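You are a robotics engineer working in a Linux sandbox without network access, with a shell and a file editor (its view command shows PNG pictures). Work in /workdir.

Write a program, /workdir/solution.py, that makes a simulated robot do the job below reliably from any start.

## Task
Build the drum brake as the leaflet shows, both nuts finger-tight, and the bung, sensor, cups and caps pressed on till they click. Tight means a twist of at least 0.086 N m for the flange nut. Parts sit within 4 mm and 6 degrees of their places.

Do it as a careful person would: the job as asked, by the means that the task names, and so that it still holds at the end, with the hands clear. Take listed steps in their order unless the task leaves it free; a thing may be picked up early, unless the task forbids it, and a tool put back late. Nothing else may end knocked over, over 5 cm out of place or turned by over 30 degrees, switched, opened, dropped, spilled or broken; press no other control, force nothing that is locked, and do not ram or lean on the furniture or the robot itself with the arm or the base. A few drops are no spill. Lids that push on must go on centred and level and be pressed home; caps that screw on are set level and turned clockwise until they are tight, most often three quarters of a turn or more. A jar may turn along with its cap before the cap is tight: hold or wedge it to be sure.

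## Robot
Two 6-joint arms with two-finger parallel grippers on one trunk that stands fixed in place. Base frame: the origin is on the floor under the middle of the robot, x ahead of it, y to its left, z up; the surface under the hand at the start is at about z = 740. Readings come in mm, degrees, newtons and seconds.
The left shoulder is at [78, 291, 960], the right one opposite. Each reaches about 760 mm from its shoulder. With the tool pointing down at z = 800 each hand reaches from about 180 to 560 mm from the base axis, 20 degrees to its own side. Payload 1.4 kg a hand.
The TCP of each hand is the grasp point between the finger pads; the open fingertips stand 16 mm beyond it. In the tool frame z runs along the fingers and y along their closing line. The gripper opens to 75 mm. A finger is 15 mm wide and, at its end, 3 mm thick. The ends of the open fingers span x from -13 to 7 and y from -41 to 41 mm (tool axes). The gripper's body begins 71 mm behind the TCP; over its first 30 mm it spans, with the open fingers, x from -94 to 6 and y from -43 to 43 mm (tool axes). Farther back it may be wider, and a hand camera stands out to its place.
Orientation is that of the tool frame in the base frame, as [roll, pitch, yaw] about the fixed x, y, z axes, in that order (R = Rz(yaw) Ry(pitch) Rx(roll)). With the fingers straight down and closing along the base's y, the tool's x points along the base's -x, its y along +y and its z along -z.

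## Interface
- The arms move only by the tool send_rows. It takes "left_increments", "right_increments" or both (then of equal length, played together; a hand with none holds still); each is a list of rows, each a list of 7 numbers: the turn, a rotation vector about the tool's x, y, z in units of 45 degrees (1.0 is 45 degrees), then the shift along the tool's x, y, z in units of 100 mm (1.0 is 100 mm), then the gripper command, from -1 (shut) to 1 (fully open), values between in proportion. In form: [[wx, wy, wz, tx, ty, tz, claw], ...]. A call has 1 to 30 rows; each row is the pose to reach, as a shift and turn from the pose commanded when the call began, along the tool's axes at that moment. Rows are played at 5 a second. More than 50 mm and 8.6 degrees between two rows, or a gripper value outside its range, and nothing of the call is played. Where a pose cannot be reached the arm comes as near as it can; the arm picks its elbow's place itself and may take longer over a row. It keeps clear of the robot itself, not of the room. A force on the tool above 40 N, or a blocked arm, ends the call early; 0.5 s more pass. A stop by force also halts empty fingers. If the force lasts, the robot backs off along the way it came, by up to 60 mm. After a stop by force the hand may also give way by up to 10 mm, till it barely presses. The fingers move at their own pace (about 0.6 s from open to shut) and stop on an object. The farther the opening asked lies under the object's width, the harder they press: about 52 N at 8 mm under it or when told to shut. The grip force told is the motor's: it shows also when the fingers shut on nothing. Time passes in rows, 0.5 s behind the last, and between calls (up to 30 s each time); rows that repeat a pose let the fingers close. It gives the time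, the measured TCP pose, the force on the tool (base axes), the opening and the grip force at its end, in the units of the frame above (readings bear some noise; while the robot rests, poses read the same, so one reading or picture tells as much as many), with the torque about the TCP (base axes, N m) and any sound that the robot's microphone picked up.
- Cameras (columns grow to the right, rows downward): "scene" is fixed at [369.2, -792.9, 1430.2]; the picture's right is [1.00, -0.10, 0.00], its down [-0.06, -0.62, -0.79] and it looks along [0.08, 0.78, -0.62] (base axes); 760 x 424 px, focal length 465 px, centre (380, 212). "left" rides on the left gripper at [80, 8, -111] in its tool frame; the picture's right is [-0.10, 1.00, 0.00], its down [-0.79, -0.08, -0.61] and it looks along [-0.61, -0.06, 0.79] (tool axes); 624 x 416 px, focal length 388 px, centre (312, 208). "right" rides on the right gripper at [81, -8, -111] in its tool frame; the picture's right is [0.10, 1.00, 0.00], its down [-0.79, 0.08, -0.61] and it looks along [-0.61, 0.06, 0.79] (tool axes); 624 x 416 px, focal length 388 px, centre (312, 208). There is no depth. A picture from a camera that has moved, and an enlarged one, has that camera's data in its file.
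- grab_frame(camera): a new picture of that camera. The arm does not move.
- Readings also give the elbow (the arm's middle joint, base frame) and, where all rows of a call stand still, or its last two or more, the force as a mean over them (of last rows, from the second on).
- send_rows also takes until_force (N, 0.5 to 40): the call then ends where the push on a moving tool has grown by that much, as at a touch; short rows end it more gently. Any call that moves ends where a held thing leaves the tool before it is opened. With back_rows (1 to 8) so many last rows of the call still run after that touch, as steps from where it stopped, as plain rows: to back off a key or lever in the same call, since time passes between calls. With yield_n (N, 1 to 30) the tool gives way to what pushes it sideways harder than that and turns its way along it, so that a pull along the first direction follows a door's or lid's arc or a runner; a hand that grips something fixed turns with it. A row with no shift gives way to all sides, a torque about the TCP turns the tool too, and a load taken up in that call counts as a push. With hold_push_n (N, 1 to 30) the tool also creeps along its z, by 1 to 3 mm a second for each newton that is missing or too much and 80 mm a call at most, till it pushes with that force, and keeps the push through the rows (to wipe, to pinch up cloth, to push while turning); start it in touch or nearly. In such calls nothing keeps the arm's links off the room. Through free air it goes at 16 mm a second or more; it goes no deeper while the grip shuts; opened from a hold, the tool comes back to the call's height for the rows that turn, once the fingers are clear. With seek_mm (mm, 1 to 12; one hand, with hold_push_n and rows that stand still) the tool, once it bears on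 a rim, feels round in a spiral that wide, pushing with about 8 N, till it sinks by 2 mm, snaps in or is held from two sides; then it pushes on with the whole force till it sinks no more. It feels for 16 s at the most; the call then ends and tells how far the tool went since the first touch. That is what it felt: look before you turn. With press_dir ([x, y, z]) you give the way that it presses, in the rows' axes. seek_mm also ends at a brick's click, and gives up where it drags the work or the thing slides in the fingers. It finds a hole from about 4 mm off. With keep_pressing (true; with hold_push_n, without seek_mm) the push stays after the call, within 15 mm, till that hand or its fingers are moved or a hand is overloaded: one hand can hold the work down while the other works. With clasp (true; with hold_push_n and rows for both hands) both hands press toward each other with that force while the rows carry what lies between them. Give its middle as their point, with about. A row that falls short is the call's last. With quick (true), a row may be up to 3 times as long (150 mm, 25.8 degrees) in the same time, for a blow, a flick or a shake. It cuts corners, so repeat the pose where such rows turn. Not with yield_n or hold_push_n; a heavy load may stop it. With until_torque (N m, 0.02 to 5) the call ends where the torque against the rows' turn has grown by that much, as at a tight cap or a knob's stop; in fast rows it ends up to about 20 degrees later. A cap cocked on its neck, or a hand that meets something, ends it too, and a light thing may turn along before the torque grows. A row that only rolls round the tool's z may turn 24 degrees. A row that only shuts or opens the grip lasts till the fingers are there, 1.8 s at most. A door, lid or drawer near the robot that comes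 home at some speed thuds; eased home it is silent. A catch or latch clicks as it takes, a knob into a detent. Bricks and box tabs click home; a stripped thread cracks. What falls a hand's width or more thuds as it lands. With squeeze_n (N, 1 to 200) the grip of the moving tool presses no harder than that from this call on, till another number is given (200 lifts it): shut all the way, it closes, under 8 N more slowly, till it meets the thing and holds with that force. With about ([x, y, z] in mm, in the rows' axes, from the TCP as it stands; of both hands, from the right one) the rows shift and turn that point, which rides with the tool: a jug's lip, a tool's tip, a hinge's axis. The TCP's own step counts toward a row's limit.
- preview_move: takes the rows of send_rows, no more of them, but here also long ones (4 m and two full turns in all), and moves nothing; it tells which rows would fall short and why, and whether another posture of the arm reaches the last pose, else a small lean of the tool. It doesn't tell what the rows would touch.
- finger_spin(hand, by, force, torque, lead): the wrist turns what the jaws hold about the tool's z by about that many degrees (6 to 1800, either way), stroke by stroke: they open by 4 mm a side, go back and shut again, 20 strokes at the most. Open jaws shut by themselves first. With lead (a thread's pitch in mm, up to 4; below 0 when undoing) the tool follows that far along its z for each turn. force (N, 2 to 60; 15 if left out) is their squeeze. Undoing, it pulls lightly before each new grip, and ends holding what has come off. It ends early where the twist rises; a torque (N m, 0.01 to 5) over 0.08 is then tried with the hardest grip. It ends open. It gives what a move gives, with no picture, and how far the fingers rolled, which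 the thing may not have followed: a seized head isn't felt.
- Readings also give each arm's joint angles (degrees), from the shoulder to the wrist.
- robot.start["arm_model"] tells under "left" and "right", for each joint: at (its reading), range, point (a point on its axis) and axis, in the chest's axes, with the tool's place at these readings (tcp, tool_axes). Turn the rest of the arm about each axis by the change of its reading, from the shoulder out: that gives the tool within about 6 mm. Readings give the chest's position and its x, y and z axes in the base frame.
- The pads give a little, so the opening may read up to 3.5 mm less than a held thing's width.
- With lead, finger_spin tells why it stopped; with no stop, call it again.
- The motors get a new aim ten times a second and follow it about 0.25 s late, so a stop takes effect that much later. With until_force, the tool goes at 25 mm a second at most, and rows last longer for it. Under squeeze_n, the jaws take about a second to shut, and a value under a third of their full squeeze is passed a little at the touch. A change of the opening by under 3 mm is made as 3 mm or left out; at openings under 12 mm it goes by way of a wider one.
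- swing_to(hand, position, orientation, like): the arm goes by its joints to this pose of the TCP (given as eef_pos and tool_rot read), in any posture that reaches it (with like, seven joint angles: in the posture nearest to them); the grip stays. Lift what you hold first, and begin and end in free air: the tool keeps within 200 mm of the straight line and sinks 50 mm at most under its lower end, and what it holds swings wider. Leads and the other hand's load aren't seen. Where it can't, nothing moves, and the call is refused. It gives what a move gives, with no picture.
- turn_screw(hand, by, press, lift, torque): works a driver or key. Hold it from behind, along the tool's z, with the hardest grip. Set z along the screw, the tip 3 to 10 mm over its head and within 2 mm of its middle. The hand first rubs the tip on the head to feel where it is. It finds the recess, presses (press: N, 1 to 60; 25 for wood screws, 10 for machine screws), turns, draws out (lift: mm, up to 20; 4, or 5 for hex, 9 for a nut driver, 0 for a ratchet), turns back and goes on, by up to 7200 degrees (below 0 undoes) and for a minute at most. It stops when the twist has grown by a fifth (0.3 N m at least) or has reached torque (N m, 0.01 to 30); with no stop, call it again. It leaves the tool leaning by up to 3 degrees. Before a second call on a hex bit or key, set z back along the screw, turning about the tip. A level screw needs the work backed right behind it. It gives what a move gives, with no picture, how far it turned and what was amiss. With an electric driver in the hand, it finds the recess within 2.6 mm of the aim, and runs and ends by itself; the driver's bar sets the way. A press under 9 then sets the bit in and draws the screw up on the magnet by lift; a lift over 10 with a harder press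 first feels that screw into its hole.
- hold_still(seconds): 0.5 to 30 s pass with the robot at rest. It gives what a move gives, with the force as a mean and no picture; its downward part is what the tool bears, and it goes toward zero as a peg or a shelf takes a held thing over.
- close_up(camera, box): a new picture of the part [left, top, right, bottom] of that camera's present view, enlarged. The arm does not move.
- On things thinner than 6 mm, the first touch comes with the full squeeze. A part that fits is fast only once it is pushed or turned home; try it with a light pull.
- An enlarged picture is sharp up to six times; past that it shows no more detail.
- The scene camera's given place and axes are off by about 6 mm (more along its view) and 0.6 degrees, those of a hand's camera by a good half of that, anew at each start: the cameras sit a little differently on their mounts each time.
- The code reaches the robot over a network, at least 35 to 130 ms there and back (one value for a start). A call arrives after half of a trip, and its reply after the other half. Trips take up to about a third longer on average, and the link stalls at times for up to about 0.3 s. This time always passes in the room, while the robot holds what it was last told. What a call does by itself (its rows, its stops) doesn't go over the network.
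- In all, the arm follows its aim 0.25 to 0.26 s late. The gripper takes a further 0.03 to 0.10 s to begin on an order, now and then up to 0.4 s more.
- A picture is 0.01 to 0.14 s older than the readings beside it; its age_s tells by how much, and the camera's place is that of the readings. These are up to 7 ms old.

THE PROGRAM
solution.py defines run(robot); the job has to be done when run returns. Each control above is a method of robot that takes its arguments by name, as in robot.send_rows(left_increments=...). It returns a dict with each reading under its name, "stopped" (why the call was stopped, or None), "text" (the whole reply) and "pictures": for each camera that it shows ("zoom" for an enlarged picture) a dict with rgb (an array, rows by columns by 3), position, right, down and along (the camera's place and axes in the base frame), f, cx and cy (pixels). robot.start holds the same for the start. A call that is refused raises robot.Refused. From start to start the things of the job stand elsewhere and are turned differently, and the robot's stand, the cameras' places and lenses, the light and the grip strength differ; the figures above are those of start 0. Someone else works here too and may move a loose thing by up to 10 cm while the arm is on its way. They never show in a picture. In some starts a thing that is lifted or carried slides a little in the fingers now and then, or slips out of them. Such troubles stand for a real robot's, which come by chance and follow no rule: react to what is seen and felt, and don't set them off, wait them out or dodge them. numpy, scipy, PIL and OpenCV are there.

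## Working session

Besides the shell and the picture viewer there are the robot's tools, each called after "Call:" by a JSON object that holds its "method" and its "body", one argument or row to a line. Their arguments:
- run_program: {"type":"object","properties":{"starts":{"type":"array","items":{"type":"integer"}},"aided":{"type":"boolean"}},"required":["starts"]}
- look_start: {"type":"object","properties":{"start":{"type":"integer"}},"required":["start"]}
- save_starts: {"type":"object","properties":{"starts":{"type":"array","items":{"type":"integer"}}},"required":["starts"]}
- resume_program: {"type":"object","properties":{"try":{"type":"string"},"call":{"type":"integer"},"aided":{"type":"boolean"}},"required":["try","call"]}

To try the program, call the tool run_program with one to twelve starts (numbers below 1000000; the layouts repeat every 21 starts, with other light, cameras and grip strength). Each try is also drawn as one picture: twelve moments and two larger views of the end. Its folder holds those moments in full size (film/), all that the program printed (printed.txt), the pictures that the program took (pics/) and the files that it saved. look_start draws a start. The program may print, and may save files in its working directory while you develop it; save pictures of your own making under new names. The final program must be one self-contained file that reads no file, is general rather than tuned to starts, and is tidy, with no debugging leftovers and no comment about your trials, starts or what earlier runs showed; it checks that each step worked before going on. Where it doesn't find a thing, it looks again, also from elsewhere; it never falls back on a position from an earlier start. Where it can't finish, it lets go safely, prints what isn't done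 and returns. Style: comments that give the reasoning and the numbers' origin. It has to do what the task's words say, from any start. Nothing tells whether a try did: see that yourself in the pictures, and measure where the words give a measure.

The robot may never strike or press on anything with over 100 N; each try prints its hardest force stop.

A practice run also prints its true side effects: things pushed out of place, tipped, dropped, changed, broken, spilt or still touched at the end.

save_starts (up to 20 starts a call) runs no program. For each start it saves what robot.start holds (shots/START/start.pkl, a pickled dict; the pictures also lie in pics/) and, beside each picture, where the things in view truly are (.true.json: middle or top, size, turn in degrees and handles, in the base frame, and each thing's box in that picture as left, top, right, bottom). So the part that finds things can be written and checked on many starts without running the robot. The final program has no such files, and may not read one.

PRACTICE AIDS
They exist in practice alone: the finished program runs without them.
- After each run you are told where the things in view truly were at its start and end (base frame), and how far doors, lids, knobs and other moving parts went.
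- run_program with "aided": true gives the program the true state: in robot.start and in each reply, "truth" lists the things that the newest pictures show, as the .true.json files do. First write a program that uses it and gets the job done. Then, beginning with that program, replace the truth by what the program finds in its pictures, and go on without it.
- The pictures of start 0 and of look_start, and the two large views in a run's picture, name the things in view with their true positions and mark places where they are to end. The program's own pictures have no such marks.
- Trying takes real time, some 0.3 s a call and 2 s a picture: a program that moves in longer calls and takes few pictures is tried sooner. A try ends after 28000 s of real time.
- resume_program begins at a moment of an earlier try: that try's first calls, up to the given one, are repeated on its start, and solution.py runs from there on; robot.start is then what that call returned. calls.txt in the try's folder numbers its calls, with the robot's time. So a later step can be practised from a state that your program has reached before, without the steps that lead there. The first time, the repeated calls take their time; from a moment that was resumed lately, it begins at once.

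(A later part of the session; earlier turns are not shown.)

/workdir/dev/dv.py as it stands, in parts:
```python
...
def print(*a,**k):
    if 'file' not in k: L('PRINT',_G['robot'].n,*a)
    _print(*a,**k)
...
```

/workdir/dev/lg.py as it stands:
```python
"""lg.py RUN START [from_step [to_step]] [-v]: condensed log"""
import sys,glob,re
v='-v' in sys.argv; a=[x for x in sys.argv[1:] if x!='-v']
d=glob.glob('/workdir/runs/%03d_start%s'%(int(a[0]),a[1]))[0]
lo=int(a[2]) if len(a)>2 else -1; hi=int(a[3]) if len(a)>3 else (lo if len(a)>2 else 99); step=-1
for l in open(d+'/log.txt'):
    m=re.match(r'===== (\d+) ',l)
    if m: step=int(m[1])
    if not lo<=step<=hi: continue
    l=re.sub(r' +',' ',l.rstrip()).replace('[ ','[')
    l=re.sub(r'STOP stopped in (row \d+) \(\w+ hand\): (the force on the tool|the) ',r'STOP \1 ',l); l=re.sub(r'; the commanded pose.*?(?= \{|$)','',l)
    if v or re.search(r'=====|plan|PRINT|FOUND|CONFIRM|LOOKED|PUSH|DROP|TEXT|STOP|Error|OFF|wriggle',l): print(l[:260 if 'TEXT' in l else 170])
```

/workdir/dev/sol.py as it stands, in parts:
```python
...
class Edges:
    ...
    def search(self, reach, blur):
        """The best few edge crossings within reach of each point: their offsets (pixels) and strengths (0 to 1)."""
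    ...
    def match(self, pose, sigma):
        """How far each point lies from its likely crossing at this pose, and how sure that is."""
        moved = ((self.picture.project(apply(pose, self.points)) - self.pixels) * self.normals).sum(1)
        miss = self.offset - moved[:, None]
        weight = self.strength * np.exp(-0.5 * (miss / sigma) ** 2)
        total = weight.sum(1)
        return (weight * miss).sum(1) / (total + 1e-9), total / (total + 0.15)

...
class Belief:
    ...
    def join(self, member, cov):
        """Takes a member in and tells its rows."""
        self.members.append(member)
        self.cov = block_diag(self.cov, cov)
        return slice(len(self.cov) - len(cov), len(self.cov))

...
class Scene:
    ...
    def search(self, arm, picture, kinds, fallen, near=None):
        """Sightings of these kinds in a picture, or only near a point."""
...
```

```bash
cd /workdir/dev; cat > g1.py <<'E'
import glob,re,sys,numpy as np
np.set_printoptions(suppress=True,precision=1,linewidth=220,floatmode='fixed')
steps=eval(sys.argv[1])
for r in sys.argv[2:]:
  for f in sorted(glob.glob('/workdir/runs/%03d_start*/log.txt'%int(r))):
    step=-1; out={}; fz=0
    for l in open(f):
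        m=re.match(r'===== (\d+) (.*)',l)
        if m: step=int(m[1])
        if step not in steps: continue
        o=out.setdefault(step,[])
        m=re.match(r'plan .* (left|right) cost \S+ lean (\d+).*\(array\(\[(.*?)\]\), array\(\[(.*?)\]',l)
        if m: o.append('<%s%s>'%(m[1][0],m[2]))
        m=re.search(r'f\[\s*(\S+)\s+(\S+)\s+(\S+?)\s*\]',l)
        if m: fz=float(m[3])
        m=re.match(r'\s*OFF \[(.*)\]',l)
        if m:
            a=np.array(m[1].split(),float)
            if a[2]<24 and a[2]>-5: o.append('%.0f,%.0f,%.1f%s'%(a[0],a[1],a[2],'!' if fz>6.5 else ''))
    for s in out: print(f.split('/')[3],s,' '.join(out[s])[:330])
E
python3 g1.py "(9,10)" 35 36 41; ls ../runs/041_start29 | head -5; cat dv.py
```

```text
035_start1 9 <r16> <r28> <l16> <r28> 1,0,18.9 1,-3,-0.1 -0,-1,-1.6 -0,-1,-1.6 -0,0,-1.2
035_start1 10 <r28> -0,0,16.3 2,1,0.3 -1,-1,0.3 -1,-1,0.4 -1,-2,-0.7
035_start13 9 <r16> <r0> <r16> <l16> -3,1,23.8 1,-0,20.7 -1,-0,-0.5 -1,0,-0.1 -1,-0,-0.0
035_start13 10 <r24> -0,-1,17.1 -1,-0,-0.9 -1,-1,-0.6 0,-1,-0.3
035_start14 9 <r24> <r0> <r24> <l16> 0,-1,16.7 0,1,1.5 0,2,2.2 0,1,-0.2
035_start14 10 <r28> 1,2,18.7 0,0,-1.0 0,1,-1.1 0,-0,-1.3
035_start16 9 <r0> <r8> <l16> <r8> 1,-0,17.6 -1,0,-2.2 -1,0,-2.1 -1,2,-1.4
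035_start16 10 <r20> -3,-2,23.8 -2,1,17.7 4,-2,2.1 24,20,-3.1! 18,11,-3.6 18,11,-3.5 20,8,-3.7 19,2,0.8 20,3,0.5 21,3,-1.0 20,2,0.3 21,3,-1.0 20,3,0.2 22,3,-4.4 20,3,-2.5 21,3,0.4 22,3,-0.2 22,3,-1.4 20,3,0.2 22,3,-1.5 21,3,-0.0 21,3,-1.4 20,2,-0.1 21,3,-0.3 20,3,-0.5 21,3,-1.2 20,3,-0.0 21,3,-1.5 20,3,0.0 21,3,0.0 21,3,-0.3 21,3,0.1 22,3,-0.4
035_start18 9 <r0> <r0> <r4> <l16> <r0> <l16> 0,-0,15.8 -0,-1,-1.2 -0,-1,-1.3 -0,1,-1.2
035_start18 10 <r24> -2,-2,22.0 3,1,21.8 -1,-0,16.7 0,0,-0.7 0,0,-0.6 1,-1,-1.7
035_start19 9 <r24> <r0> <r24> <l16> -2,-0,13.2 1,-2,0.1 -0,-0,-1.7 -0,-1,-1.7 -0,1,-0.6
035_start19 10 <r28> 1,0,20.4 1,1,1.3 -1,1,-2.5 -2,1,-1.8 1,2,3.3 1,2,3.2 1,0,-1.0
035_start2 9 <l20> <r0> -0,-1,16.4 -1,1,-1.1 -1,2,-0.7 -1,2,-0.4
035_start2 10 <r28> 3,2,17.5 0,-0,-0.2 0,-0,-0.4 1,-1,-0.9
035_start3 9 <r8> <r8> <l12> <r8> 0,-1,17.4 2,-2,-0.2 -2,0,-1.2 -0,-3,-0.5 -2,1,-0.9 -2,1,-0.7 -1,2,-1.1
035_start3 10 <r28> -1,-1,23.6 -0,0,19.8 0,-0,-0.5 0,0,-0.5 0,-1,-0.9
036_start27 9 <r0> <r8> <l12> <r8> 0,-1,19.5 0,-0,-2.1 0,-1,-2.2 -0,1,-1.1
036_start27 10 <r28> -1,-0,16.4 -1,1,-0.5 -1,0,-1.9 -1,-3,-0.5
036_start28 9 <r8> <r8> <l16> <r8> -2,-0,18.4 0,0,-0.8 0,1,-0.7 0,1,-0.3
036_start28 10 <r24> -2,0,18.0 0,0,-2.2 0,1,-2.3 -1,-0,-0.2
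036_start29 9 <r0> <r24> <l16> <r24> -2,1,16.9 0,-1,-0.8 0,-1,-1.0 -0,0,-1.3
036_start29 10 <r24> -1,2,18.6 1,3,9.1 1,4,1.0 1,5,0.1 1,-1,18.4 2,0,18.5! 2,2,18.5! 1,1,18.6! -1,0,18.2 0,1,18.3! 1,0,18.2! 1,-0,18.2! <r20> -2,-0,15.4 0,-0,0.6 0,0,0.4 1,-1,-1.0
036_start32 9 <r8> <r0> <r8> <l16> -1,1,17.7 2,-2,0.3 -2,-1,-2.2 -0,-1,0.9 -0,-1,0.7 -1,0,-1.5
036_start32 10 <r24> -1,-1,18.3 -1,1,-1.3 -0,1,-1.6 0,1,-1.7 1,-1,-1.1
036_start33 9 <r4> <r0> <r8> <l12> -2,-1,18.1 -0,-0,0.6 -0,-0,0.7 1,-0,-0.2
036_start33 10 <r28> -1,-1,18.1 -1,2,-0.9 -1,0,-1.4 -1,-0,-1.2 -1,-0,-0.4
036_start36 9 <r4> <r28> <l12> <r28> -2,0,17.0 -0,-1,-1.1 -0,-1,-1.2 0,-0,-1.1
036_start36 10 <r24> -2,-0,18.2 1,-0,0.8 1,-0,0.9 1,-1,-1.2
036_start37 9 <r0> <r8> <l12> <r8> 0,-0,21.0 1,-1,-0.1 1,-1,-0.0 1,-1,0.0 1,0,-1.3
036_start37 10 <r16> -2,-1,17.1 0,-1,0.1 0,-2,0.5 1,-2,-0.2
041_start22 9 <r28> <r16> <r24> <l12> -2,-1,18.3 -0,-2,-1.7 -1,-1,-1.9 -1,-1,-2.0 -1,0,-1.1
041_start22 10 <r24> -0,0,18.6 -0,0,-1.7 -0,0,-1.8 -0,-2,-1.8
041_start29 9 <r0> <r24> <l16> <r24> 0,-1,20.8 2,-3,-0.7 -0,-1,-2.1 -0,-1,-2.1 -1,0,-1.4
041_start29 10 <r24> -0,0,19.0 -1,1,19.0! 1,0,18.4 1,2,19.0! -1,1,18.4 -2,2,18.6! -1,4,7.8 -1,5,2.7 -0,1,18.8 -1,3,7.8 -1,4,0.6 -1,4,2.3 1,1,18.2 2,4,18.5! 3,2,18.4! 3,-1,18.2! -3,-2,23.3 1,1,20.0 1,2,17.9! 2,1,17.8 2,1,17.9! -4,-2,22.8 1,2,21.0 2,-2,19.2 2,0,18.5! 2,-0,18.5! 0,1,18.2! <r24> -1,-2,20.9 0,-1,7.0 -0,-1,2.0 -0,-1,2.0 -0,-2,-0.8
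041_start33 9 <r4> <r0> <r8> <l16> -2,1,18.7 -1,-0,-2.6 -0,0,-2.3 -1,2,-0.3
041_start33 10 <r28> -1,-0,18.5 0,-1,-0.7 0,-1,-0.4 1,-1,-0.4
041_start35 9 <r0> <r24> <l16> <r24> -2,1,14.6 2,-1,0.4 1,0,1.0 1,0,1.3 0,1,-0.1
041_start35 10 <r28> -1,0,17.1 -0,1,-1.5 0,1,-1.8 0,-1,-0.9
041_start37 9 <r8> <r0> <r8> <l16> -2,-0,18.7 3,-2,2.9 -1,-0,-1.0 -1,-1,-1.2 -1,1,-1.4
041_start37 10 <r24> -2,0,16.0 1,0,-0.4 1,0,-0.4 1,-1,-1.4
calls.txt
ck_049.pkl
ck_072.pkl
ck_118.pkl
ck_141.pkl
# ---- dev tail: logging, overlays, checkpoints
import os as _os, io as _io, sys as _sys
np.set_printoptions(suppress=True,precision=1,linewidth=220,floatmode='fixed')
_log=open('log.txt','w')
def L(*a): print(*a,file=_log,flush=True)
_KINDS={k.name:k for k in STEPS+[TRAY,PLATE,DISH]}
class _P(_pk.Pickler):
    def persistent_id(s,o):
        if isinstance(o,Kind): return 'K'+o.name
        if isinstance(o,Rec): return 'R'
        if isinstance(o,type) and globals().get(o.__name__) is o and o.__module__==__name__: return 'C'+o.__name__
class _U(_pk.Unpickler):
    def persistent_load(s,i): return _G['robot'] if i=='R' else globals()[i[1:]] if i[0]=='C' else _KINDS[i[1:]]
_G={}
def ckpt(job,step):
    for a in job.scene.arms: a.lens.layers={}
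    with open('ck_%03d.pkl'%_G['robot'].n,'wb') as f: _P(f).dump((job,step))
    L('#### ckpt call',_G['robot'].n,'step',step,'t',_G['robot'].t,'cpu %.0f'%_time.process_time(),'rss',_rss())
def _rss():
    import resource; return resource.getrusage(0).ru_maxrss//1000
def _wrap(cls,name,after=None,before=None):
    f=getattr(cls,name)
    def g(s,*a,**k):
        b=before(s,*a,**k) if before else None
        r=f(s,*a,**k)
        if after: after(s,r,b,*a,**k)
        return r
    setattr(cls,name,g)
def _meas(s,q,b,arm,pic,thing,*a,**k):
    d=to_twist(inv(b[0])@inv(arm.camera)@thing.place); d[:3]=thing.place[:3,:3]@d[:3]
    L('    see',thing.kind.name[:10],'q%.2f'%q,*(('moved',d) if np.abs(d).max()>.7 else ()))
    if not hasattr(pic,'img'): pic.img=(255*(pic.rgb/255.)**.7).astype(np.uint8); pic.num=_G['robot'].n
    if q:
        for x,y in np.round(Edges(pic,thing.kind.shape,inv(arm.camera)@thing.place,b[1],350).pixels).astype(int): pic.img[y,x]=(0,255,255) if thing.kind is PLATE else (255,0,255)
    cv2.imwrite('o_%04d.jpg'%pic.num,pic.img[...,::-1],[1,92])
_wrap(Scene,'measure',_meas,lambda s,arm,pic,thing,*a,**k:(inv(arm.camera)@thing.place,s.around(arm,thing.middle,thing.kind.size,thing)))
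def _sent(s,r,b,aim,**k):
    t=_G['robot'].last['text']
    extra=[l for l in t.split('\n') if not l.startswith(('left_','right_','left joints','right joints','chest','time_s','truth','stop')) and l.strip()]
    k={x:y for x,y in k.items() if x!='press_dir' and 'incre' not in x}
    _G['last']='f%s w%.1f'%(s.force,s.width)+(' STOP '+str(r)[:110] if r else '')+(' '+str(k) if k else '')+(' TEXT '+' | '.join(extra)[:400] if extra else '')
    if not _G.get('in'): L(_G['robot'].n,' send',s.side[0],s.tool[:3,3],'r%.0f tw%.2f'%(s.joints[5],s.twist),_G['last'])
_wrap(Arm,'act',_sent)
def _in(s,*a,**k): _G['in']=1; return s.tool
def _went(name):
    def after(s,r,b,goal,*a,**k):
        _G['in']=0; L(_G['robot'].n,'',name,s.side[0],'by',goal[:3,3]-b[:3,3],'miss',s.tool[:3,3]-goal[:3,3],'%.1f'%norm(to_twist(inv(goal)@s.tool)[3:]),_G['last'])
    return after
for _n in ('glide','travel','wriggle'): _wrap(Arm,_n,_went(_n),_in)
def _looked(s,r,b,arm,things,*a,**k):
    j=_G.get('job'); t=things[-1]
    if j and _G.get('seat') and t.kind is _G['seat'][0] and s.plate in things:
        p=inv(j.seat_of(*_G['seat']))@t.place
        p=min((p@x for x in t.kind.turns(1)),key=lambda p:abs(heading(p))); L('      OFF',to_twist(p))
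_wrap(Scene,'look',_looked)
_pm=plan_step
def plan_step(scene,thing,last):
    p=_pm(scene,thing,last); first=thing.pose
    L('plan',thing.kind.name,first[:3,3],'%.0f %.0f'%(heading(first),lean(first)),'NONE' if not p else '%s cost %.1f lean %.0f w%.0f in %.0f out %.0f'%(p.arm.side,p.cost,180-lean(p.grasp.tool),p.grasp.grip.width,norm(p.way_in),norm(p.way_out)),'' if not p else (stance_of(p.arm.side,first@p.first@p.grasp.tool)[3:],stance_of(p.arm.side,p.goal@p.last@p.grasp.tool)[3:]),p and p.openings,'RELAY %s'%p.goal[:2,3] if p and p.goal is not last else '')
    return p
_print=print
def print(*a,**k):
    if 'file' not in k: L('PRINT',_G['robot'].n,*a)
    _print(*a,**k)
def _took(s,t,b,one): L('FOUND',t.kind.name,t.middle,'%.0f %.0f'%(heading(t.pose),lean(t.pose)),'score %.2f'%one.score,'rough'*int(one.rough))
_wrap(Finder,'take',_took)
_wrap(Finder,'confirm',lambda s,r,b,t,m:L('CONFIRM',t.kind.name,r,t.middle,'%.0f %.0f'%(heading(t.pose),lean(t.pose))))
_wrap(Finder,'look_for',lambda s,r,b,k:L('LOOKED for',k.name,r,'calls',_G['robot'].n-b[0],'cpu %.0f'%(_time.process_time()-b[1])),lambda s,k:(_G['robot'].n,_time.process_time()))
_wrap(Job,'push_home',lambda s,r,b,t:L('PUSH_HOME',r))
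_ALL=[(k,s) for k in STEPS for s in k.seats]
class _Done(BaseException): pass
def _fitting(job,kind,seat):
    i=_ALL.index((kind,seat)); ckpt(job,i); _G['job']=job; _G['seat']=kind,seat; _G['step']=i
    if i>=LAST: raise _Done
    L('=====',i,kind.name)
def _fitted(job,ok,b,kind,seat):
    L('=====',ok,[to_twist(inv(job.scene.plate.pose@shift(*x.seat))@x.pose) for x in job.scene.things if x.seat==seat and x.kind is kind])
_wrap(Job,'fit',_fitted,_fitting)
_run=run
def run(robot):
    global Job
    robot=_G['robot']=Rec(robot)
    if RESUME:
        job,first=_U(open(RESUME,'rb')).load(); robot.n=int(RESUME.split('_')[-1][:-4])
        Finder.find_plate=Finder.survey=lambda s:None
        Job.__new__=lambda *a:job; Job.__init__=lambda *a:None
    try: _run(robot)
    except _Done: pass
    except Exception:
        import traceback; L(traceback.format_exc()); print(traceback.format_exc()[-700:])
    L('#### end call',robot.n,'t',robot.t,'cpu %.0f'%_time.process_time(),'rss',_rss())
```

```bash
cd /workdir/dev; cat ov.py; ls ../runs/041_start29/o_05[5-9]* ../runs/041_start29/o_06[0-4]* | xargs -n1 basename | tr '\n' ' '; python3 lg.py 041 29 10 10 -v | sed -n 1,60p
```

```text
import sys,glob,cv2,u
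d=glob.glob('/workdir/runs/%03d_start%s'%(int(sys.argv[1]),sys.argv[2]))[0]
ims=[cv2.imread(d+'/o_%04d.jpg'%int(n))[...,::-1] for n in sys.argv[3:]]
u.mont(ims,'a',2 if len(ims)<=4 else 3,1 if len(ims)<=4 else .75,sys.argv[3:])
o_0550.jpg o_0553.jpg o_0555.jpg o_0556.jpg o_0559.jpg o_0562.jpg o_0564.jpg o_0570.jpg o_0572.jpg o_0574.jpg o_0576.jpg o_0579.jpg o_0583.jpg o_0586.jpg o_0591.jpg o_0593.jpg o_0596.jpg o_0599.jpg o_0601.jpg o_0605.jpg o_0607.jpg o_0610.jpg o_0612.jpg o_0614.jpg o_0618.jpg o_0620.jpg o_0623.jpg o_0626.jpg o_0629.jpg o_0634.jpg o_0636.jpg o_0639.jpg o_0643.jpg o_0646.jpg ===== 10 hold-down spring
plan hold-down spring [620.1 -260.1 739.2] -0 0 right cost 3.7 lean 24 w17 in 0 out 0 (array([23.9, -1.8, -4.0]), array([10.7, 21.5, 62.4])) (36.6, 32.6)
560 travel l by [-242.8 255.1 76.3] miss [-1.0 -1.9 -0.4] 0.4 f[0.6 0.2 0.4] w24.7
561 travel r by [314.1 118.1 -116.6] miss [2.4 -2.5 2.5] 0.4 f[0.7 0.4 0.6] w36.7
 see hold-down q0.71 moved [-1.2 0.9 -0.1 -0.1 -0.1 0.4]
563 glide r by [5.3 3.4 -34.6] miss [-0.3 0.3 -1.3] 0.1 f[-3.2 -0.1 0.8] w36.7
 see hold-down q0.68 moved [0.2 1.0 -0.2 -0.0 -0.2 1.7]
565 glide r by [0.3 0.4 0.9] miss [1.9 0.3 0.3] 0.5 f[-2.9 -0.5 0.6] w36.7
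566 glide r by [-1.8 -0.2 -14.8] miss [-1.9 -0.3 1.4] 0.1 f[-0.9 0.1 -0.3] w36.7 {'until_force': 9.0}
567 glide r by [1.5 0.2 -1.5] miss [-1.0 -0.2 -0.6] 0.1 f[-4.1 -0.4 0.0] w36.7
568 send r [615.4 -258.8 762.7] r-2 tw0.04 f[-2.0 0.0 0.4] w15.5
569 glide r by [0.0 0.0 40.0] miss [-1.5 0.0 -4.4] 0.6 f[0.9 0.1 -1.3] w15.5 {'until_force': 20.0}
 see hold-down q0.61 moved [2.7 0.3 -0.1 -0.4 1.0 0.0]
571 travel r by [-83.8 218.7 50.9] miss [-0.0 -0.2 -2.2] 0.3 f[2.2 2.3 -0.2] w15.5
 see backing pl q0.72 moved [0.9 -3.0 -1.3 -0.3 0.2 -0.2]
 see hold-down q0.77
 OFF [-0.6 2.4 37.5 -0.1 0.7 -0.3]
573 glide r by [7.5 -8.7 -10.6] miss [2.4 -1.6 3.5] 0.8 f[-4.5 -2.0 0.0] w15.5
 see backing pl q0.69 moved [-2.0 2.1 0.2 0.5 0.6 0.2]
 see hold-down q0.72 moved [-0.6 4.3 -3.8 -1.3 1.9 1.9]
 OFF [3.3 1.2 27.5 -2.4 -2.6 0.3]
575 wriggle r by [-2.4 -2.4 -10.0] miss [-0.6 0.4 0.9] 0.2 f[3.2 0.3 4.9] w15.5
 see backing pl q0.72 moved [-0.9 1.0 -0.5 0.1 0.1 0.1]
 see hold-down q0.72 moved [-0.1 0.8 -0.6 -0.0 0.0 0.7]
 OFF [-0.2 0.3 19.0 -0.0 -0.1 -0.3]
577 glide r by [0.2 -0.4 -15.0] miss [-2.4 1.1 12.1] 1.3 f[-3.4 -1.7 0.7] w15.5 STOP row 4 changed by as much as was asked {'until_force': 12}
578 wriggle r by [2.7 -1.6 -9.0] miss [-1.7 1.7 8.9] 0.9 f[-4.5 -3.0 11.9] w15.5
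 see backing pl q0.71 moved [-1.7 1.4 -2.7 0.1 0.2 0.2]
 see hold-down q0.71
 OFF [-0.7 1.0 19.0 1.8 0.6 0.3]
580 send r [537.9 -53.0 834.7] r62 tw-0.04 f[2.1 -0.1 5.1] w15.5
581 send r [539.5 -53.9 836.4] r62 tw0.02 f[-2.4 -1.5 0.2] w15.5
582 wriggle r by [-1.7 0.1 -9.0] miss [-0.2 -0.7 0.4] 0.2 f[3.3 -0.5 6.1] w15.5
 see backing pl q0.44 moved [-2.0 -1.2 -5.1 -0.3 0.6 -0.0]
 see hold-down q0.70
 OFF [1.3 0.4 18.4 1.5 -0.3 -0.3]
584 send r [538.6 -53.3 832.8] r62 tw-0.03 f[0.2 -0.3 0.9] w15.5
585 wriggle r by [-1.1 -0.8 -9.0] miss [-0.9 2.2 6.0] 0.8 f[-4.6 -3.6 8.7] w15.5
 see backing pl q0.69 moved [-2.5 1.2 -3.0 0.0 0.3 0.2]
 see hold-down q0.73
 OFF [0.9 1.6 19.0 2.1 -0.5 -0.3]
587 send r [538.4 -53.8 834.0] r62 tw-0.02 f[-4.0 -2.1 1.0] w15.5
588 glide r by [0.0 0.0 8.9] miss [-0.5 -0.8 -0.2] 0.3 f[-4.0 -2.2 0.2] w15.5 {'until_force': 20.0}
589 glide r by [-0.3 0.3 8.3] miss [-1.0 -0.7 -5.2] 0.4 f[4.0 1.5 -0.3] w15.5
590 glide r by [1.1 0.9 -4.8] miss [-0.1 -0.5 4.3] 0.3 f[-0.2 -0.3 0.7] w15.5
 see backing pl q0.74 moved [0.0 -1.3 0.2 -0.0 0.1 -0.1]
 see hold-down q0.70
 OFF [0.0 0.9 31.1 1.3 -0.5 -0.2]
592 wriggle r by [-0.1 -1.0 -13.1] miss [-1.1 0.8 0.5] 0.6 f[-2.7 -0.7 1.5] w15.5
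 see backing pl q0.71
 see hold-down q0.69
 OFF [-1.4 0.8 18.4 1.4 -0.0 0.1]
594 glide r by [1.4 -0.8 -14.4] miss [-3.4 2.1 13.5] 1.4 f[-4.6 -1.8 -0.1] w15.5 STOP row 4 changed by as much as was asked {'until_force': 12}
595 wriggle r by [3.7 -2.7 -9.0] miss [-2.3 1.9 6.9] 1.1 f[-0.7 -0.6 11.7] w15.5
 see backing pl q0.72 moved [-1.1 0.5 -2.7 -0.0 0.2 0.1]
 see hold-down q0.70
 OFF [-1.8 1.9 18.6 3.5 1.2 -0.4]
597 send r [539.0 -54.3 832.1] r62 tw0.03 f[-4.2 -0.7 -0.6] w15.5
598 wriggle r by [-1.0 -1.0 -9.0] miss [-0.2 0.9 -3.2] 0.4 f[3.3 2.5 0.2] w15.5
 see backing pl q0.62 moved [0.6 -2.8 -1.9 -0.3 0.1 -0.2]
```

```bash
cd /workdir/dev; python3 ov.py 41 29 579 601 612 646
```

```text
(no output)
```

View /workdir/v/a.png

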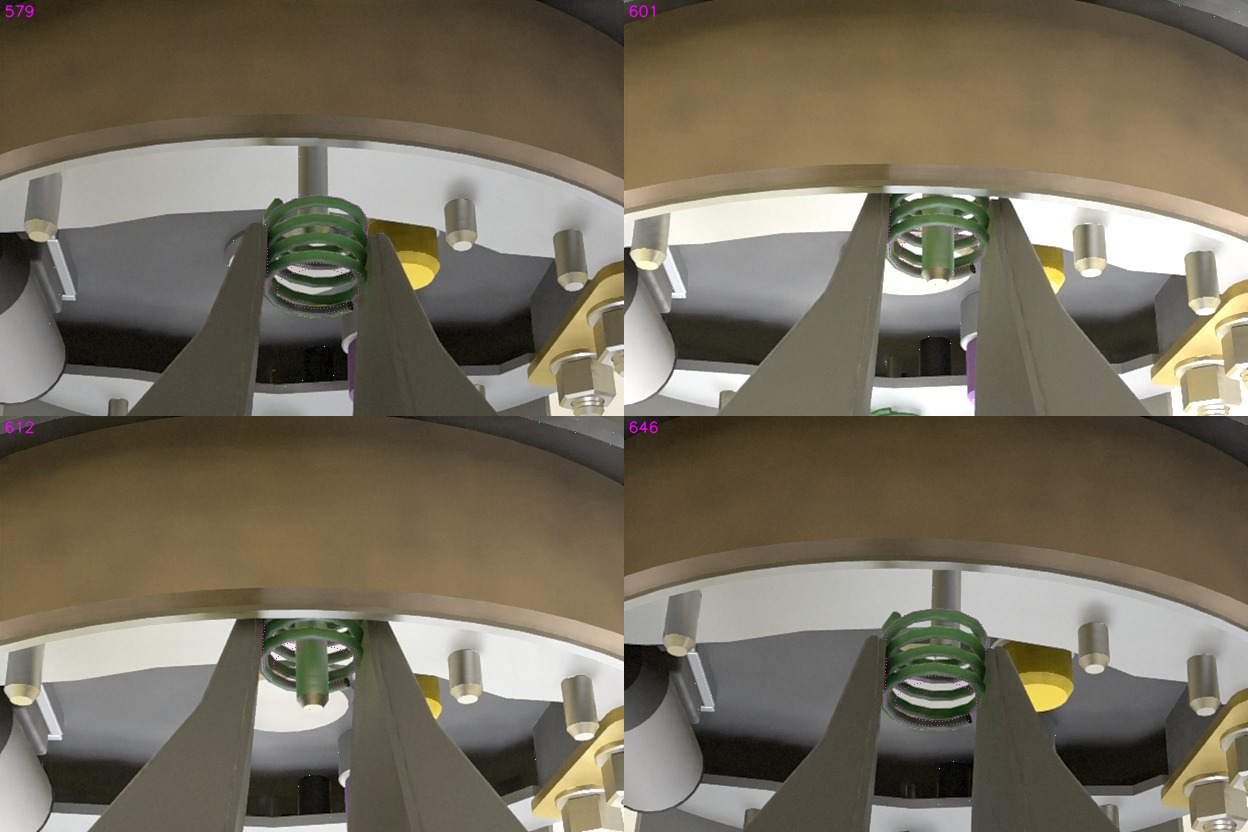

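```bash
cd /workdir/dev; cat src/30_vision*; cat replay.py | head -50; cat rp.py | head -40
```

```text
# ---------------------------------------------------------------- seeing a shape in a picture

class Picture:
    """One picture, for things given in its camera's frame. White is the table's colour as this camera shows it."""

    def __init__(self, data, white):
        self.rgb, self.white = np.asarray(data["rgb"]), white
        self.focal, self.centre = data["f"], np.array([data["cx"], data["cy"]]) - 0.5
        self.size = np.array(self.rgb.shape[1::-1])
        self.layers = {}

    def project(self, points):
        return points[..., :2] / np.maximum(points[..., 2:], 1.0) * self.focal + self.centre

    def rays(self, pixels):
        return np.insert((np.asarray(pixels, float) - self.centre) / self.focal, 2, 1.0, -1)

    def holds(self, pixels, margin=0):
        return ((pixels > margin) & (pixels < self.size - 1 - margin)).all(-1)

    def layer(self, key, make):
        if key not in self.layers:
            self.layers[key] = make()
        return self.layers[key]

    def smooth(self, blur):
        return self.layer(("smooth", blur), lambda: cv2.GaussianBlur(self.rgb.astype(np.float32), (0, 0), blur))

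    def slopes(self, blur):
        """The colours' relative change across the blur's width, to the right and downwards."""
        return self.layer(("slopes", blur), lambda: [
            cv2.Sobel(np.log(self.smooth(blur) + 25), -1, *way, scale=blur / 4) for way in ((1, 0), (0, 1))])

    def likeness(self, paint):
        """How much each pixel looks like a paint, from 0 to 1. Shadows change the brightness far more than the hue."""
        def make():
            wanted = np.log(np.add(COLOURS[paint], 8) / np.add(COLOURS["table"], 8))
            miss = self.layer("log", lambda: np.log((self.smooth(0.7) + 8) / (self.white + 8))) - wanted
            bright = miss.mean(2)
            hue = norm(miss - bright[..., None]) / TOLERANCES.get(paint, 0.025 + 0.27 * norm(wanted - wanted.mean()))
            return np.exp(-0.5 * (hue ** 2 + (bright / (2 if paint == "metal" else 0.45)) ** 2)).astype(np.float32)
        return self.layer(paint, make)

    def covered(self, shape):
        """The pixels that a shape covers."""
        mask = np.zeros(self.rgb.shape[:2], np.uint8)
        for triangle in np.clip(self.project(shape.triangles), -9000, 9000).round().astype(np.int32):
            cv2.fillConvexPoly(mask, triangle, 1)
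        return mask


def sample(layer, pixels):
    """A layer's values at rows of pixels."""
    return cv2.remap(layer, pixels.astype(np.float32), None, cv2.INTER_LINEAR, borderMode=cv2.BORDER_REPLICATE)


def first_hit(picture, solid, pixels, ground):
    """Depth and paint of the nearest face behind each pixel; the ground's paint where there is none."""
    tri = solid.triangles
    keep = ((np.cross(tri[:, 1] - tri[:, 0], tri[:, 2] - tri[:, 0]) * tri[:, 0]).sum(1) < -1e-6) & (tri[..., 2].min(1) > 5)
    tri, paints = tri[keep], solid.paints[keep]
    corner = picture.project(tri)
    low, high = corner.min(1), corner.max(1)
    # Pair each triangle with the pixels in its range of columns, then weed the pairs out.
    order = np.argsort(pixels[:, 0])
    first, last = (np.searchsorted(pixels[order, 0], side[:, 0]) for side in (low, high))
    face = np.repeat(np.arange(len(tri)), last - first)
    point = order[np.arange(len(face)) + np.repeat(last - np.cumsum(last - first), last - first)]
    keep = (pixels[point, 1] >= low[face, 1]) & (pixels[point, 1] <= high[face, 1])
    face, point = face[keep], point[keep]
    away = corner[face] - pixels[point, None]
    b, c = np.roll(away, -1, 1), np.roll(away, -2, 1)
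    share = b[..., 0] * c[..., 1] - b[..., 1] * c[..., 0]
    share /= share.sum(1, keepdims=True) - 1e-12
    keep = (share > -1e-6).all(1)
    face, point = face[keep], point[keep]
    found = 1 / (share[keep] / tri[face, :, 2]).sum(1)
    order = np.argsort(-found)
    depth, paint = np.full(len(pixels), 1e6), np.full(len(pixels), PAINTS.index(ground))
    depth[point[order]], paint[point[order]] = found[order], paints[face[order]]
    return depth, paint


class Edges:
    """Points along the edges of a shape that a picture should show, with the colour step expected across each."""

    def __init__(self, picture, shape, pose, others=None, most=500, ground="table"):
        seen = shape.at(pose)
        facing = (seen.normals * seen.lines[:, :1]).sum(-1)
        ends = picture.project(seen.lines)
        length = norm(ends[:, 1] - ends[:, 0])
        length *= (facing[:, 0] * facing[:, 1] <= 0) & (seen.lines[..., 2].min(1) > 20) & picture.holds(ends, -100).any(1)
        total = np.cumsum(length)
        self.gap = max(2.0, total[-1] / most)
        marks = np.arange(self.gap / 2, total[-1], self.gap)
        line = np.searchsorted(total, marks)
        along = seen.lines[line, 1] - seen.lines[line, 0]
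        points = seen.lines[line, 1] - ((total[line] - marks) / length[line])[:, None] * along
        pixels = picture.project(points)
        normals = unit(ends[line, 1] - ends[line, 0])[:, ::-1] * (1, -1)
        depth, paint = (a.reshape(3, -1) for a in first_hit(
            picture, seen if others is None else seen + others,
            np.concatenate([pixels - 1.2 * normals, pixels + 1.2 * normals, pixels]), ground))
        keep = picture.holds(pixels, 3) & (depth[2] > points[:, 2] - 0.4)
        if shape.paints[0] != PAINTS.index("finger"):
            keep &= (paint[:2] != PAINTS.index("finger")).all(0)
        self.picture, self.pixels, self.normals = picture, pixels[keep], normals[keep]
        self.points, self.tangents = apply(inv(pose), points[keep]), unit(along[keep]) @ pose[:3, :3]
        self.paints = paint[:2, keep].T
        # The colours that tell are its own and the ground's.
        own = np.isin(self.paints, shape.paints) & (np.abs(depth[:2] - points[:, 2]) < 4).T[keep]
        self.telling = own | (self.paints == PAINTS.index(ground))
        colours = np.log(PALETTE[self.paints] + 20)
        step = colours[:, 1] - colours[:, 0]
        self.steps = unit(step) * ((norm(step) > 0.6) & (self.paints != PAINTS.index("metal")).all(1))[:, None]

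    def __len__(self):
        return len(self.points)

    def search(self, reach, blur):
        """The best few edge crossings within reach of each point: their offsets (pixels) and strengths (0 to 1)."""
        strides = np.arange(-int(reach / blur) - 2, int(reach / blur) + 3) * blur
        grid = self.pixels[:, None] + strides[:, None] * self.normals[:, None]
        along = self.normals[:, None, ::-1] * (1.5 * blur, -1.5 * blur)
        colour = sum(sample(self.picture.smooth(blur), grid + k * along) for k in (-1, 0, 1)) / 3
        slope = (colour[:, 2:] - colour[:, :-2]) / (colour[:, 1:-1] + 25)
        score = np.where(self.steps.any(1)[:, None], (slope * self.steps[:, None]).sum(-1), norm(slope))
        before, here, after = score[:, :-2], score[:, 1:-1], score[:, 2:]
        offset = strides[2:-2] + blur * np.clip((before - after) / (2 * (before - 2 * here + after) - 1e-9), -0.5, 0.5)
        # Grain gives slopes of about 0.02, the weakest true edges 0.05, most of them 0.2 and more.
        strength = np.where((here > before) & (here >= after) & (here > 0.02), here ** 2 / (here ** 2 + 0.1 ** 2), 0)
        best = np.argsort(-strength, 1)[:, :5]
        self.offset, self.strength = (np.take_along_axis(a, best, 1) for a in (offset, strength))

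    def slope(self, pose):
        """How the points move across their edges, in pixels, with a twist of the pose."""
        points = apply(pose, self.points)
        pull = np.c_[self.normals, -(self.normals * points[:, :2]).sum(1) / points[:, 2]] * self.picture.focal / points[:, 2:]
        pull = pull @ pose[:3, :3]
        return np.c_[pull, np.cross(self.points, pull) * np.pi / 180]

    def match(self, pose, sigma):
        """How far each point lies from its likely crossing at this pose, and how sure that is."""
        moved = ((self.picture.project(apply(pose, self.points)) - self.pixels) * self.normals).sum(1)
        miss = self.offset - moved[:, None]
        weight = self.strength * np.exp(-0.5 * (miss / sigma) ** 2)
        total = weight.sum(1)
        return (weight * miss).sum(1) / (total + 1e-9), total / (total + 0.15)

    def alignment(self):
        """From -1 to 1, how well the picture's slopes run across the edges, however faint they are."""
        right, down = (sample(layer, self.pixels[None])[0] for layer in self.picture.slopes(1.0))
        x, y = self.normals.T[..., None]
        across, along = norm(right * x + down * y) ** 2, norm(right * y - down * x) ** 2
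        return ((across - along) / (across + along + 0.03 ** 2)).mean()

    def agreement(self, picture, poses, blur, count, hidden=None):
        """For each of many poses, how well so many of the points meet the edges and colours that they should."""
        chosen = np.linspace(0, len(self), min(count, len(self)), endpoint=False).astype(int)
        turned = poses[:, :3, :3].transpose(0, 2, 1).astype(np.float32)
        points = self.points[chosen].astype(np.float32) @ turned + poses[:, None, :3, 3].astype(np.float32)
        pixels = picture.project(points)
        ways = unit(picture.project(points + self.tangents[chosen].astype(np.float32) @ turned) - pixels)
        right, down = (sample(layer, pixels) for layer in picture.slopes(blur))
        across, along = right * ways[..., 1:] - down * ways[..., :1], right * ways[..., :1] + down * ways[..., 1:]
        steps = self.steps[chosen]
        score = np.where(steps.any(1), (across * steps).sum(-1), norm(across)) - 0.7 * norm(along)
        score = np.maximum(score / (np.abs(score) + 0.12), -0.2)
        for side, sign in enumerate((-2.0, 2.0)):
            paints, telling = self.paints[chosen, side], self.telling[chosen, side]
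            for paint in set(paints[telling]):
                some = telling & (paints == paint)
                beside = pixels[:, some] + ways[:, some, ::-1] * (sign, -sign)
                score[:, some] += 0.5 * (sample(picture.likeness(PAINTS[paint]), beside) - 0.5)
        seen = picture.holds(pixels, 2)
        if hidden is not None:
            seen &= sample(hidden, pixels) == 0
        return (score * seen).sum(1) / np.maximum(seen.sum(1), 0.8 * len(chosen))


@dataclass
class Fit:
    pose: np.ndarray
    information: np.ndarray   # about a twist of the pose, from this picture alone
    quality: float            # the share of the edges that were found
    length: float             # of the edges in view, in pixels


# Fixed draws from a normal distribution, to try out the poses that an estimate leaves open.
DRAWS = np.random.default_rng(0).standard_normal((1500, 6))


def fit_shape(picture, shape, pose, cov, others=None, ground="table"):
    """Fits a shape's edges to a picture, starting from a pose with a covariance. None if it is out of sight."""
    prior, stiffness = pose, np.linalg.inv(cov)
    edges = Edges(picture, shape, pose, others, ground=ground)
    if len(edges) < 12:
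        return None
    slope = edges.slope(pose)
    doubt = np.sqrt((slope @ cov * slope).sum(1).mean())
    # Where neighbouring edges could be mistaken for each other, first try many poses, in ever finer rounds.
    best, root, scale = np.zeros((1, 6)), np.linalg.cholesky(cov), 1.4
    while doubt * scale > 2:
        tries = best[np.arange(len(DRAWS)) % len(best)] + scale * DRAWS
        blur = float(np.clip(np.round(doubt * scale / 6), 1, 4))
        score = edges.agreement(picture, prior @ from_twists(tries @ root.T), blur, 70) - 0.004 * (tries ** 2).sum(1)
        best, scale = tries[np.argsort(-score)[:6]], scale / 3
        pose = prior @ from_twist(root @ best[0])
    for reach in (5, 3):
        if reach == 3 or pose is not prior:
            edges = Edges(picture, shape, pose, others, ground=ground)
        if len(edges) < 12:
            return None
        edges.search(1.5 * reach, 1.0)
        for sigma in np.geomspace(reach / 2, 0.9, 5):
            (miss, weight), slope = edges.match(pose, sigma), edges.slope(pose)
            # Points that lie closer than 16 pixels share their errors.
            weight = weight * min(edges.gap / 16, 1) / sigma ** 2
            information = slope.T @ (slope * weight[:, None])
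            pose = pose @ from_twist(np.linalg.solve(
                information + stiffness, slope.T @ (weight * miss) - stiffness @ to_twist(inv(prior) @ pose)))
    return Fit(pose, information, edges.match(pose, 1.0)[1].mean(), len(edges) * edges.gap)


@lru_cache(maxsize=None)
def outline_from(kind, way, ground):
    """A kind's edges as they show from a direction in its own frame."""
    along = -unit(np.array(way, float))
    right = unit(np.cross(along, (0.6, 0.8, 0.01)))
    pose = shift(z=400)
    pose[:3, :3] = right, np.cross(along, right), along
    blank = Picture(dict(rgb=np.zeros((416, 624, 0)), f=600.0, cx=312, cy=208), None)
    return Edges(blank, kind.shape, pose, None, 200, ground)


def propose(picture, camera, kind, rest, ground, wanted, hidden, most, spot=None):
    """The likeliest poses of a part that rests like so on some level, with a spot of it over the wanted pixels."""
    spot = apply(rest, (0, 0, kind.shape.corners[:, 2].mean()) if spot is None else spot)
    size = norm((apply(rest, kind.shape.corners) - spot)[:, :2]).max()
    pixel = (camera[2, 3] - spot[2]) / picture.focal
    # The steps shift its edges by no more than the blur's width.
    blur = 3 if kind is DISH else 2 if size > 20 else 1
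    stride = blur + 1
    period = 360 if lean(rest) % 180 > 1 else 360 / kind.symmetry if kind.symmetry else 1
    yaws = np.linspace(0, period, int(np.ceil(np.radians(period) * size / pixel / (2 * stride))), endpoint=False)
    # Only the places where its colour shows best are tried.
    colour = picture.likeness(kind.paint) * (1 - picture.likeness("table")) * (hidden == 0)
    colour = cv2.blur(colour, (int(14 / pixel) | 1,) * 2) * wanted
    if kind.paint == "metal" and ground == "table":   # next to no colour at all, so the open table around it has to tell
        around = cv2.blur(np.maximum(picture.likeness("table"), hidden * 0.6), (int(50 / pixel) | 1,) * 2)
        colour *= around > 0.35
    colour = colour[::stride, ::stride]
    pixels = np.argwhere(colour > 0.03)[np.argsort(-colour[colour > 0.03])][:120000 // len(yaws), ::-1] * stride
    rays = picture.rays(pixels) @ camera[:3, :3].T
    places = camera[:3, 3] + rays * (spot[2] - camera[2, 3]) / rays[:, 2:]
    if not len(places):
        return []
    turned = np.array([turn(z=yaw) @ shift(*-spot[:2]) @ rest for yaw in yaws])
    place, yaw = np.divmod(np.arange(len(places) * len(yaws)), len(yaws))
    # A few points weed out most poses; the rest get more.
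    for count, share in ((10, 0.05), (60, 1.0)):
        poses = turned[yaw]
        poses[:, :2, 3] += places[place, :2]
        ways = np.round(2.5 * unit(((camera[:3, 3] - poses[:, :3, 3])[:, None] @ poses[:, :3, :3])[:, 0])).astype(int)
        keys, score = ways @ (100, 10, 1), np.zeros(len(poses))
        for key in np.unique(keys):
            group = np.flatnonzero(keys == key)
            edges = outline_from(kind, tuple(ways[group[0]]), ground)
            for some in np.array_split(group, len(group) * count // 50000 + 1):
                score[some] = edges.agreement(picture, inv(camera) @ poses[some], blur, count, hidden)
        best = np.argsort(-score)[:int(len(score) * share) + 300]
        place, yaw, poses, score = place[best], yaw[best], poses[best], score[best]
    found = []
    while len(score) and len(found) < most and score[0] > 0.15:
        found.append(poses[0].copy())
        apart = norm(places[place, :2] - places[place[0], :2]) > min(size, 15)
        place, poses, score = place[apart], poses[apart], score[apart]
    return found
"""replay.py RUN START: re-executes a run's own solution on its recorded replies; saves every measure to /tmp/meas_RUN_START.pkl"""
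import sys,os,glob,pickle,types,tempfile,numpy as np
from rp import records,dec
run,start=int(sys.argv[1]),int(sys.argv[2]); R=records(run,start); d=glob.glob('/workdir/runs/%03d_start%d'%(run,start))[0]
os.chdir(tempfile.mkdtemp())
class Done(BaseException): pass
class Rb:
    start=dec(R[0][2]); i=0
    class Refused(Exception): pass
    def __getattr__(s,name):
        def call(**k):
            s.i+=1
            if s.i>=len(R): raise Done
            assert R[s.i][0]==name,(s.i,name,R[s.i][0]); return dec(R[s.i][2])
        return call
m=types.ModuleType('solution'); sys.modules['solution']=m
exec(compile(open(d+'/solution.py').read(),'s','exec'),m.__dict__)
out=[]; rb=Rb(); f=m.Scene.measure
def g(s,arm,pic,thing,*a,**k):
    before=m.inv(arm.camera)@thing.place; slope=thing.slope()-m.carry(m.inv(thing.place)@arm.tool)@arm.slope(); cov=slope@s.belief.cov@slope.T
    q=f(s,arm,pic,thing,*a,**k)
    out.append(dict(n=m._G['robot'].n,i=rb.i,kind=thing.kind.name,before=before,cov=cov,pose=m.inv(arm.camera)@thing.place,camera=arm.camera,white=arm.white,mount=arm.mount,width=arm.width,q=q,held=bool(thing.holder),side=arm.side,reading=arm.reading,force=arm.force,bend=arm.bend,
       others=[(t.kind.name,m.inv(arm.camera)@t.place) for t in s.things if t is not thing]))
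    return q
m.Scene.measure=g
try: m.run(rb)
except Done: pass
pickle.dump(out,open('/tmp/meas_%d_%d.pkl'%(run,start),'wb')); print(len(out),'measures')
"""replay helpers"""
from sol import *
import pickle,glob,u,time
np.set_printoptions(suppress=True,precision=2,linewidth=200)
def records(run,start):
    out=[]
    with open(glob.glob('/workdir/runs/%03d_start%d/rec.pkl'%(run,start))[0],'rb') as f:
        while True:
            try: out.append(pickle.load(f))
            except Exception: break
    return out
def dec(r):
    r=dict(r)
    if r.get('pictures'): r['pictures']={k:dict(p,rgb=cv2.imdecode(np.frombuffer(p['rgb'],np.uint8),1)) for k,p in r['pictures'].items()}
    return r
def draw(pic,shape,pose,others=None,img=None,col=(255,0,255),scale=1,gamma=.7,most=400):
    if img is None:
        img=(255*(pic.rgb/255.)**gamma).astype(np.uint8)
        if scale!=1: img=cv2.resize(img,None,fx=scale,fy=scale,interpolation=cv2.INTER_CUBIC)
    e=Edges(pic,shape,pose,others,most)
    for x,y in np.round((e.pixels+.5)*scale-.5).astype(int): img[y,x]=col
    return img
K={k.name:k for k in STEPS+[TRAY,PLATE]}
def measures(run,start,kind=None):
    R=records(run,start)
    for m in pickle.load(open('/tmp/meas_%d_%d.pkl'%(run,start),'rb')):
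        if kind and m['kind']!=kind: continue
        m['pic']=Picture(next(iter(dec(R[m['i']][2])['pictures'].values())),m['white'])
        m['hand']=hand_shape(round(m['width'],1)).at(inv(m['mount']))
        m['around']=m['hand']+sum(K[n].shape.plain().at(p) for n,p in m['others'] if norm(p[:3,3]-m['pose'][:3,3])<170) if m['others'] and any(norm(p[:3,3]-m['pose'][:3,3])<170 for n,p in m['others']) else m['hand']
        yield m
```

```bash
cd /workdir/dev; python3 - <<'E'
import cv2,numpy as np,u
ims=[]
for n in (570,572,574,576):
    im=cv2.imread('../runs/041_start29/o_%04d.jpg'%n)[...,::-1]
    m=(im[...,0]>200)&(im[...,1]<110)&(im[...,2]>200)
    g=(im[...,1].astype(int)-im[...,0]>25)&(im[...,1].astype(int)-im[...,2]>25)
    ys,xs=np.nonzero(g); cy,cx=int(np.median(ys)),int(np.median(xs)); h=90 if n!=572 else 40
    ims.append(cv2.resize(im[max(cy-h,0):cy+h,max(cx-h,0):cx+h],(450,450),interpolation=cv2.INTER_CUBIC))
cv2.imwrite('../v/a.png',np.vstack([np.hstack(ims[:2]),np.hstack(ims[2:])])[...,::-1])
E
```

```text
(no output)
```

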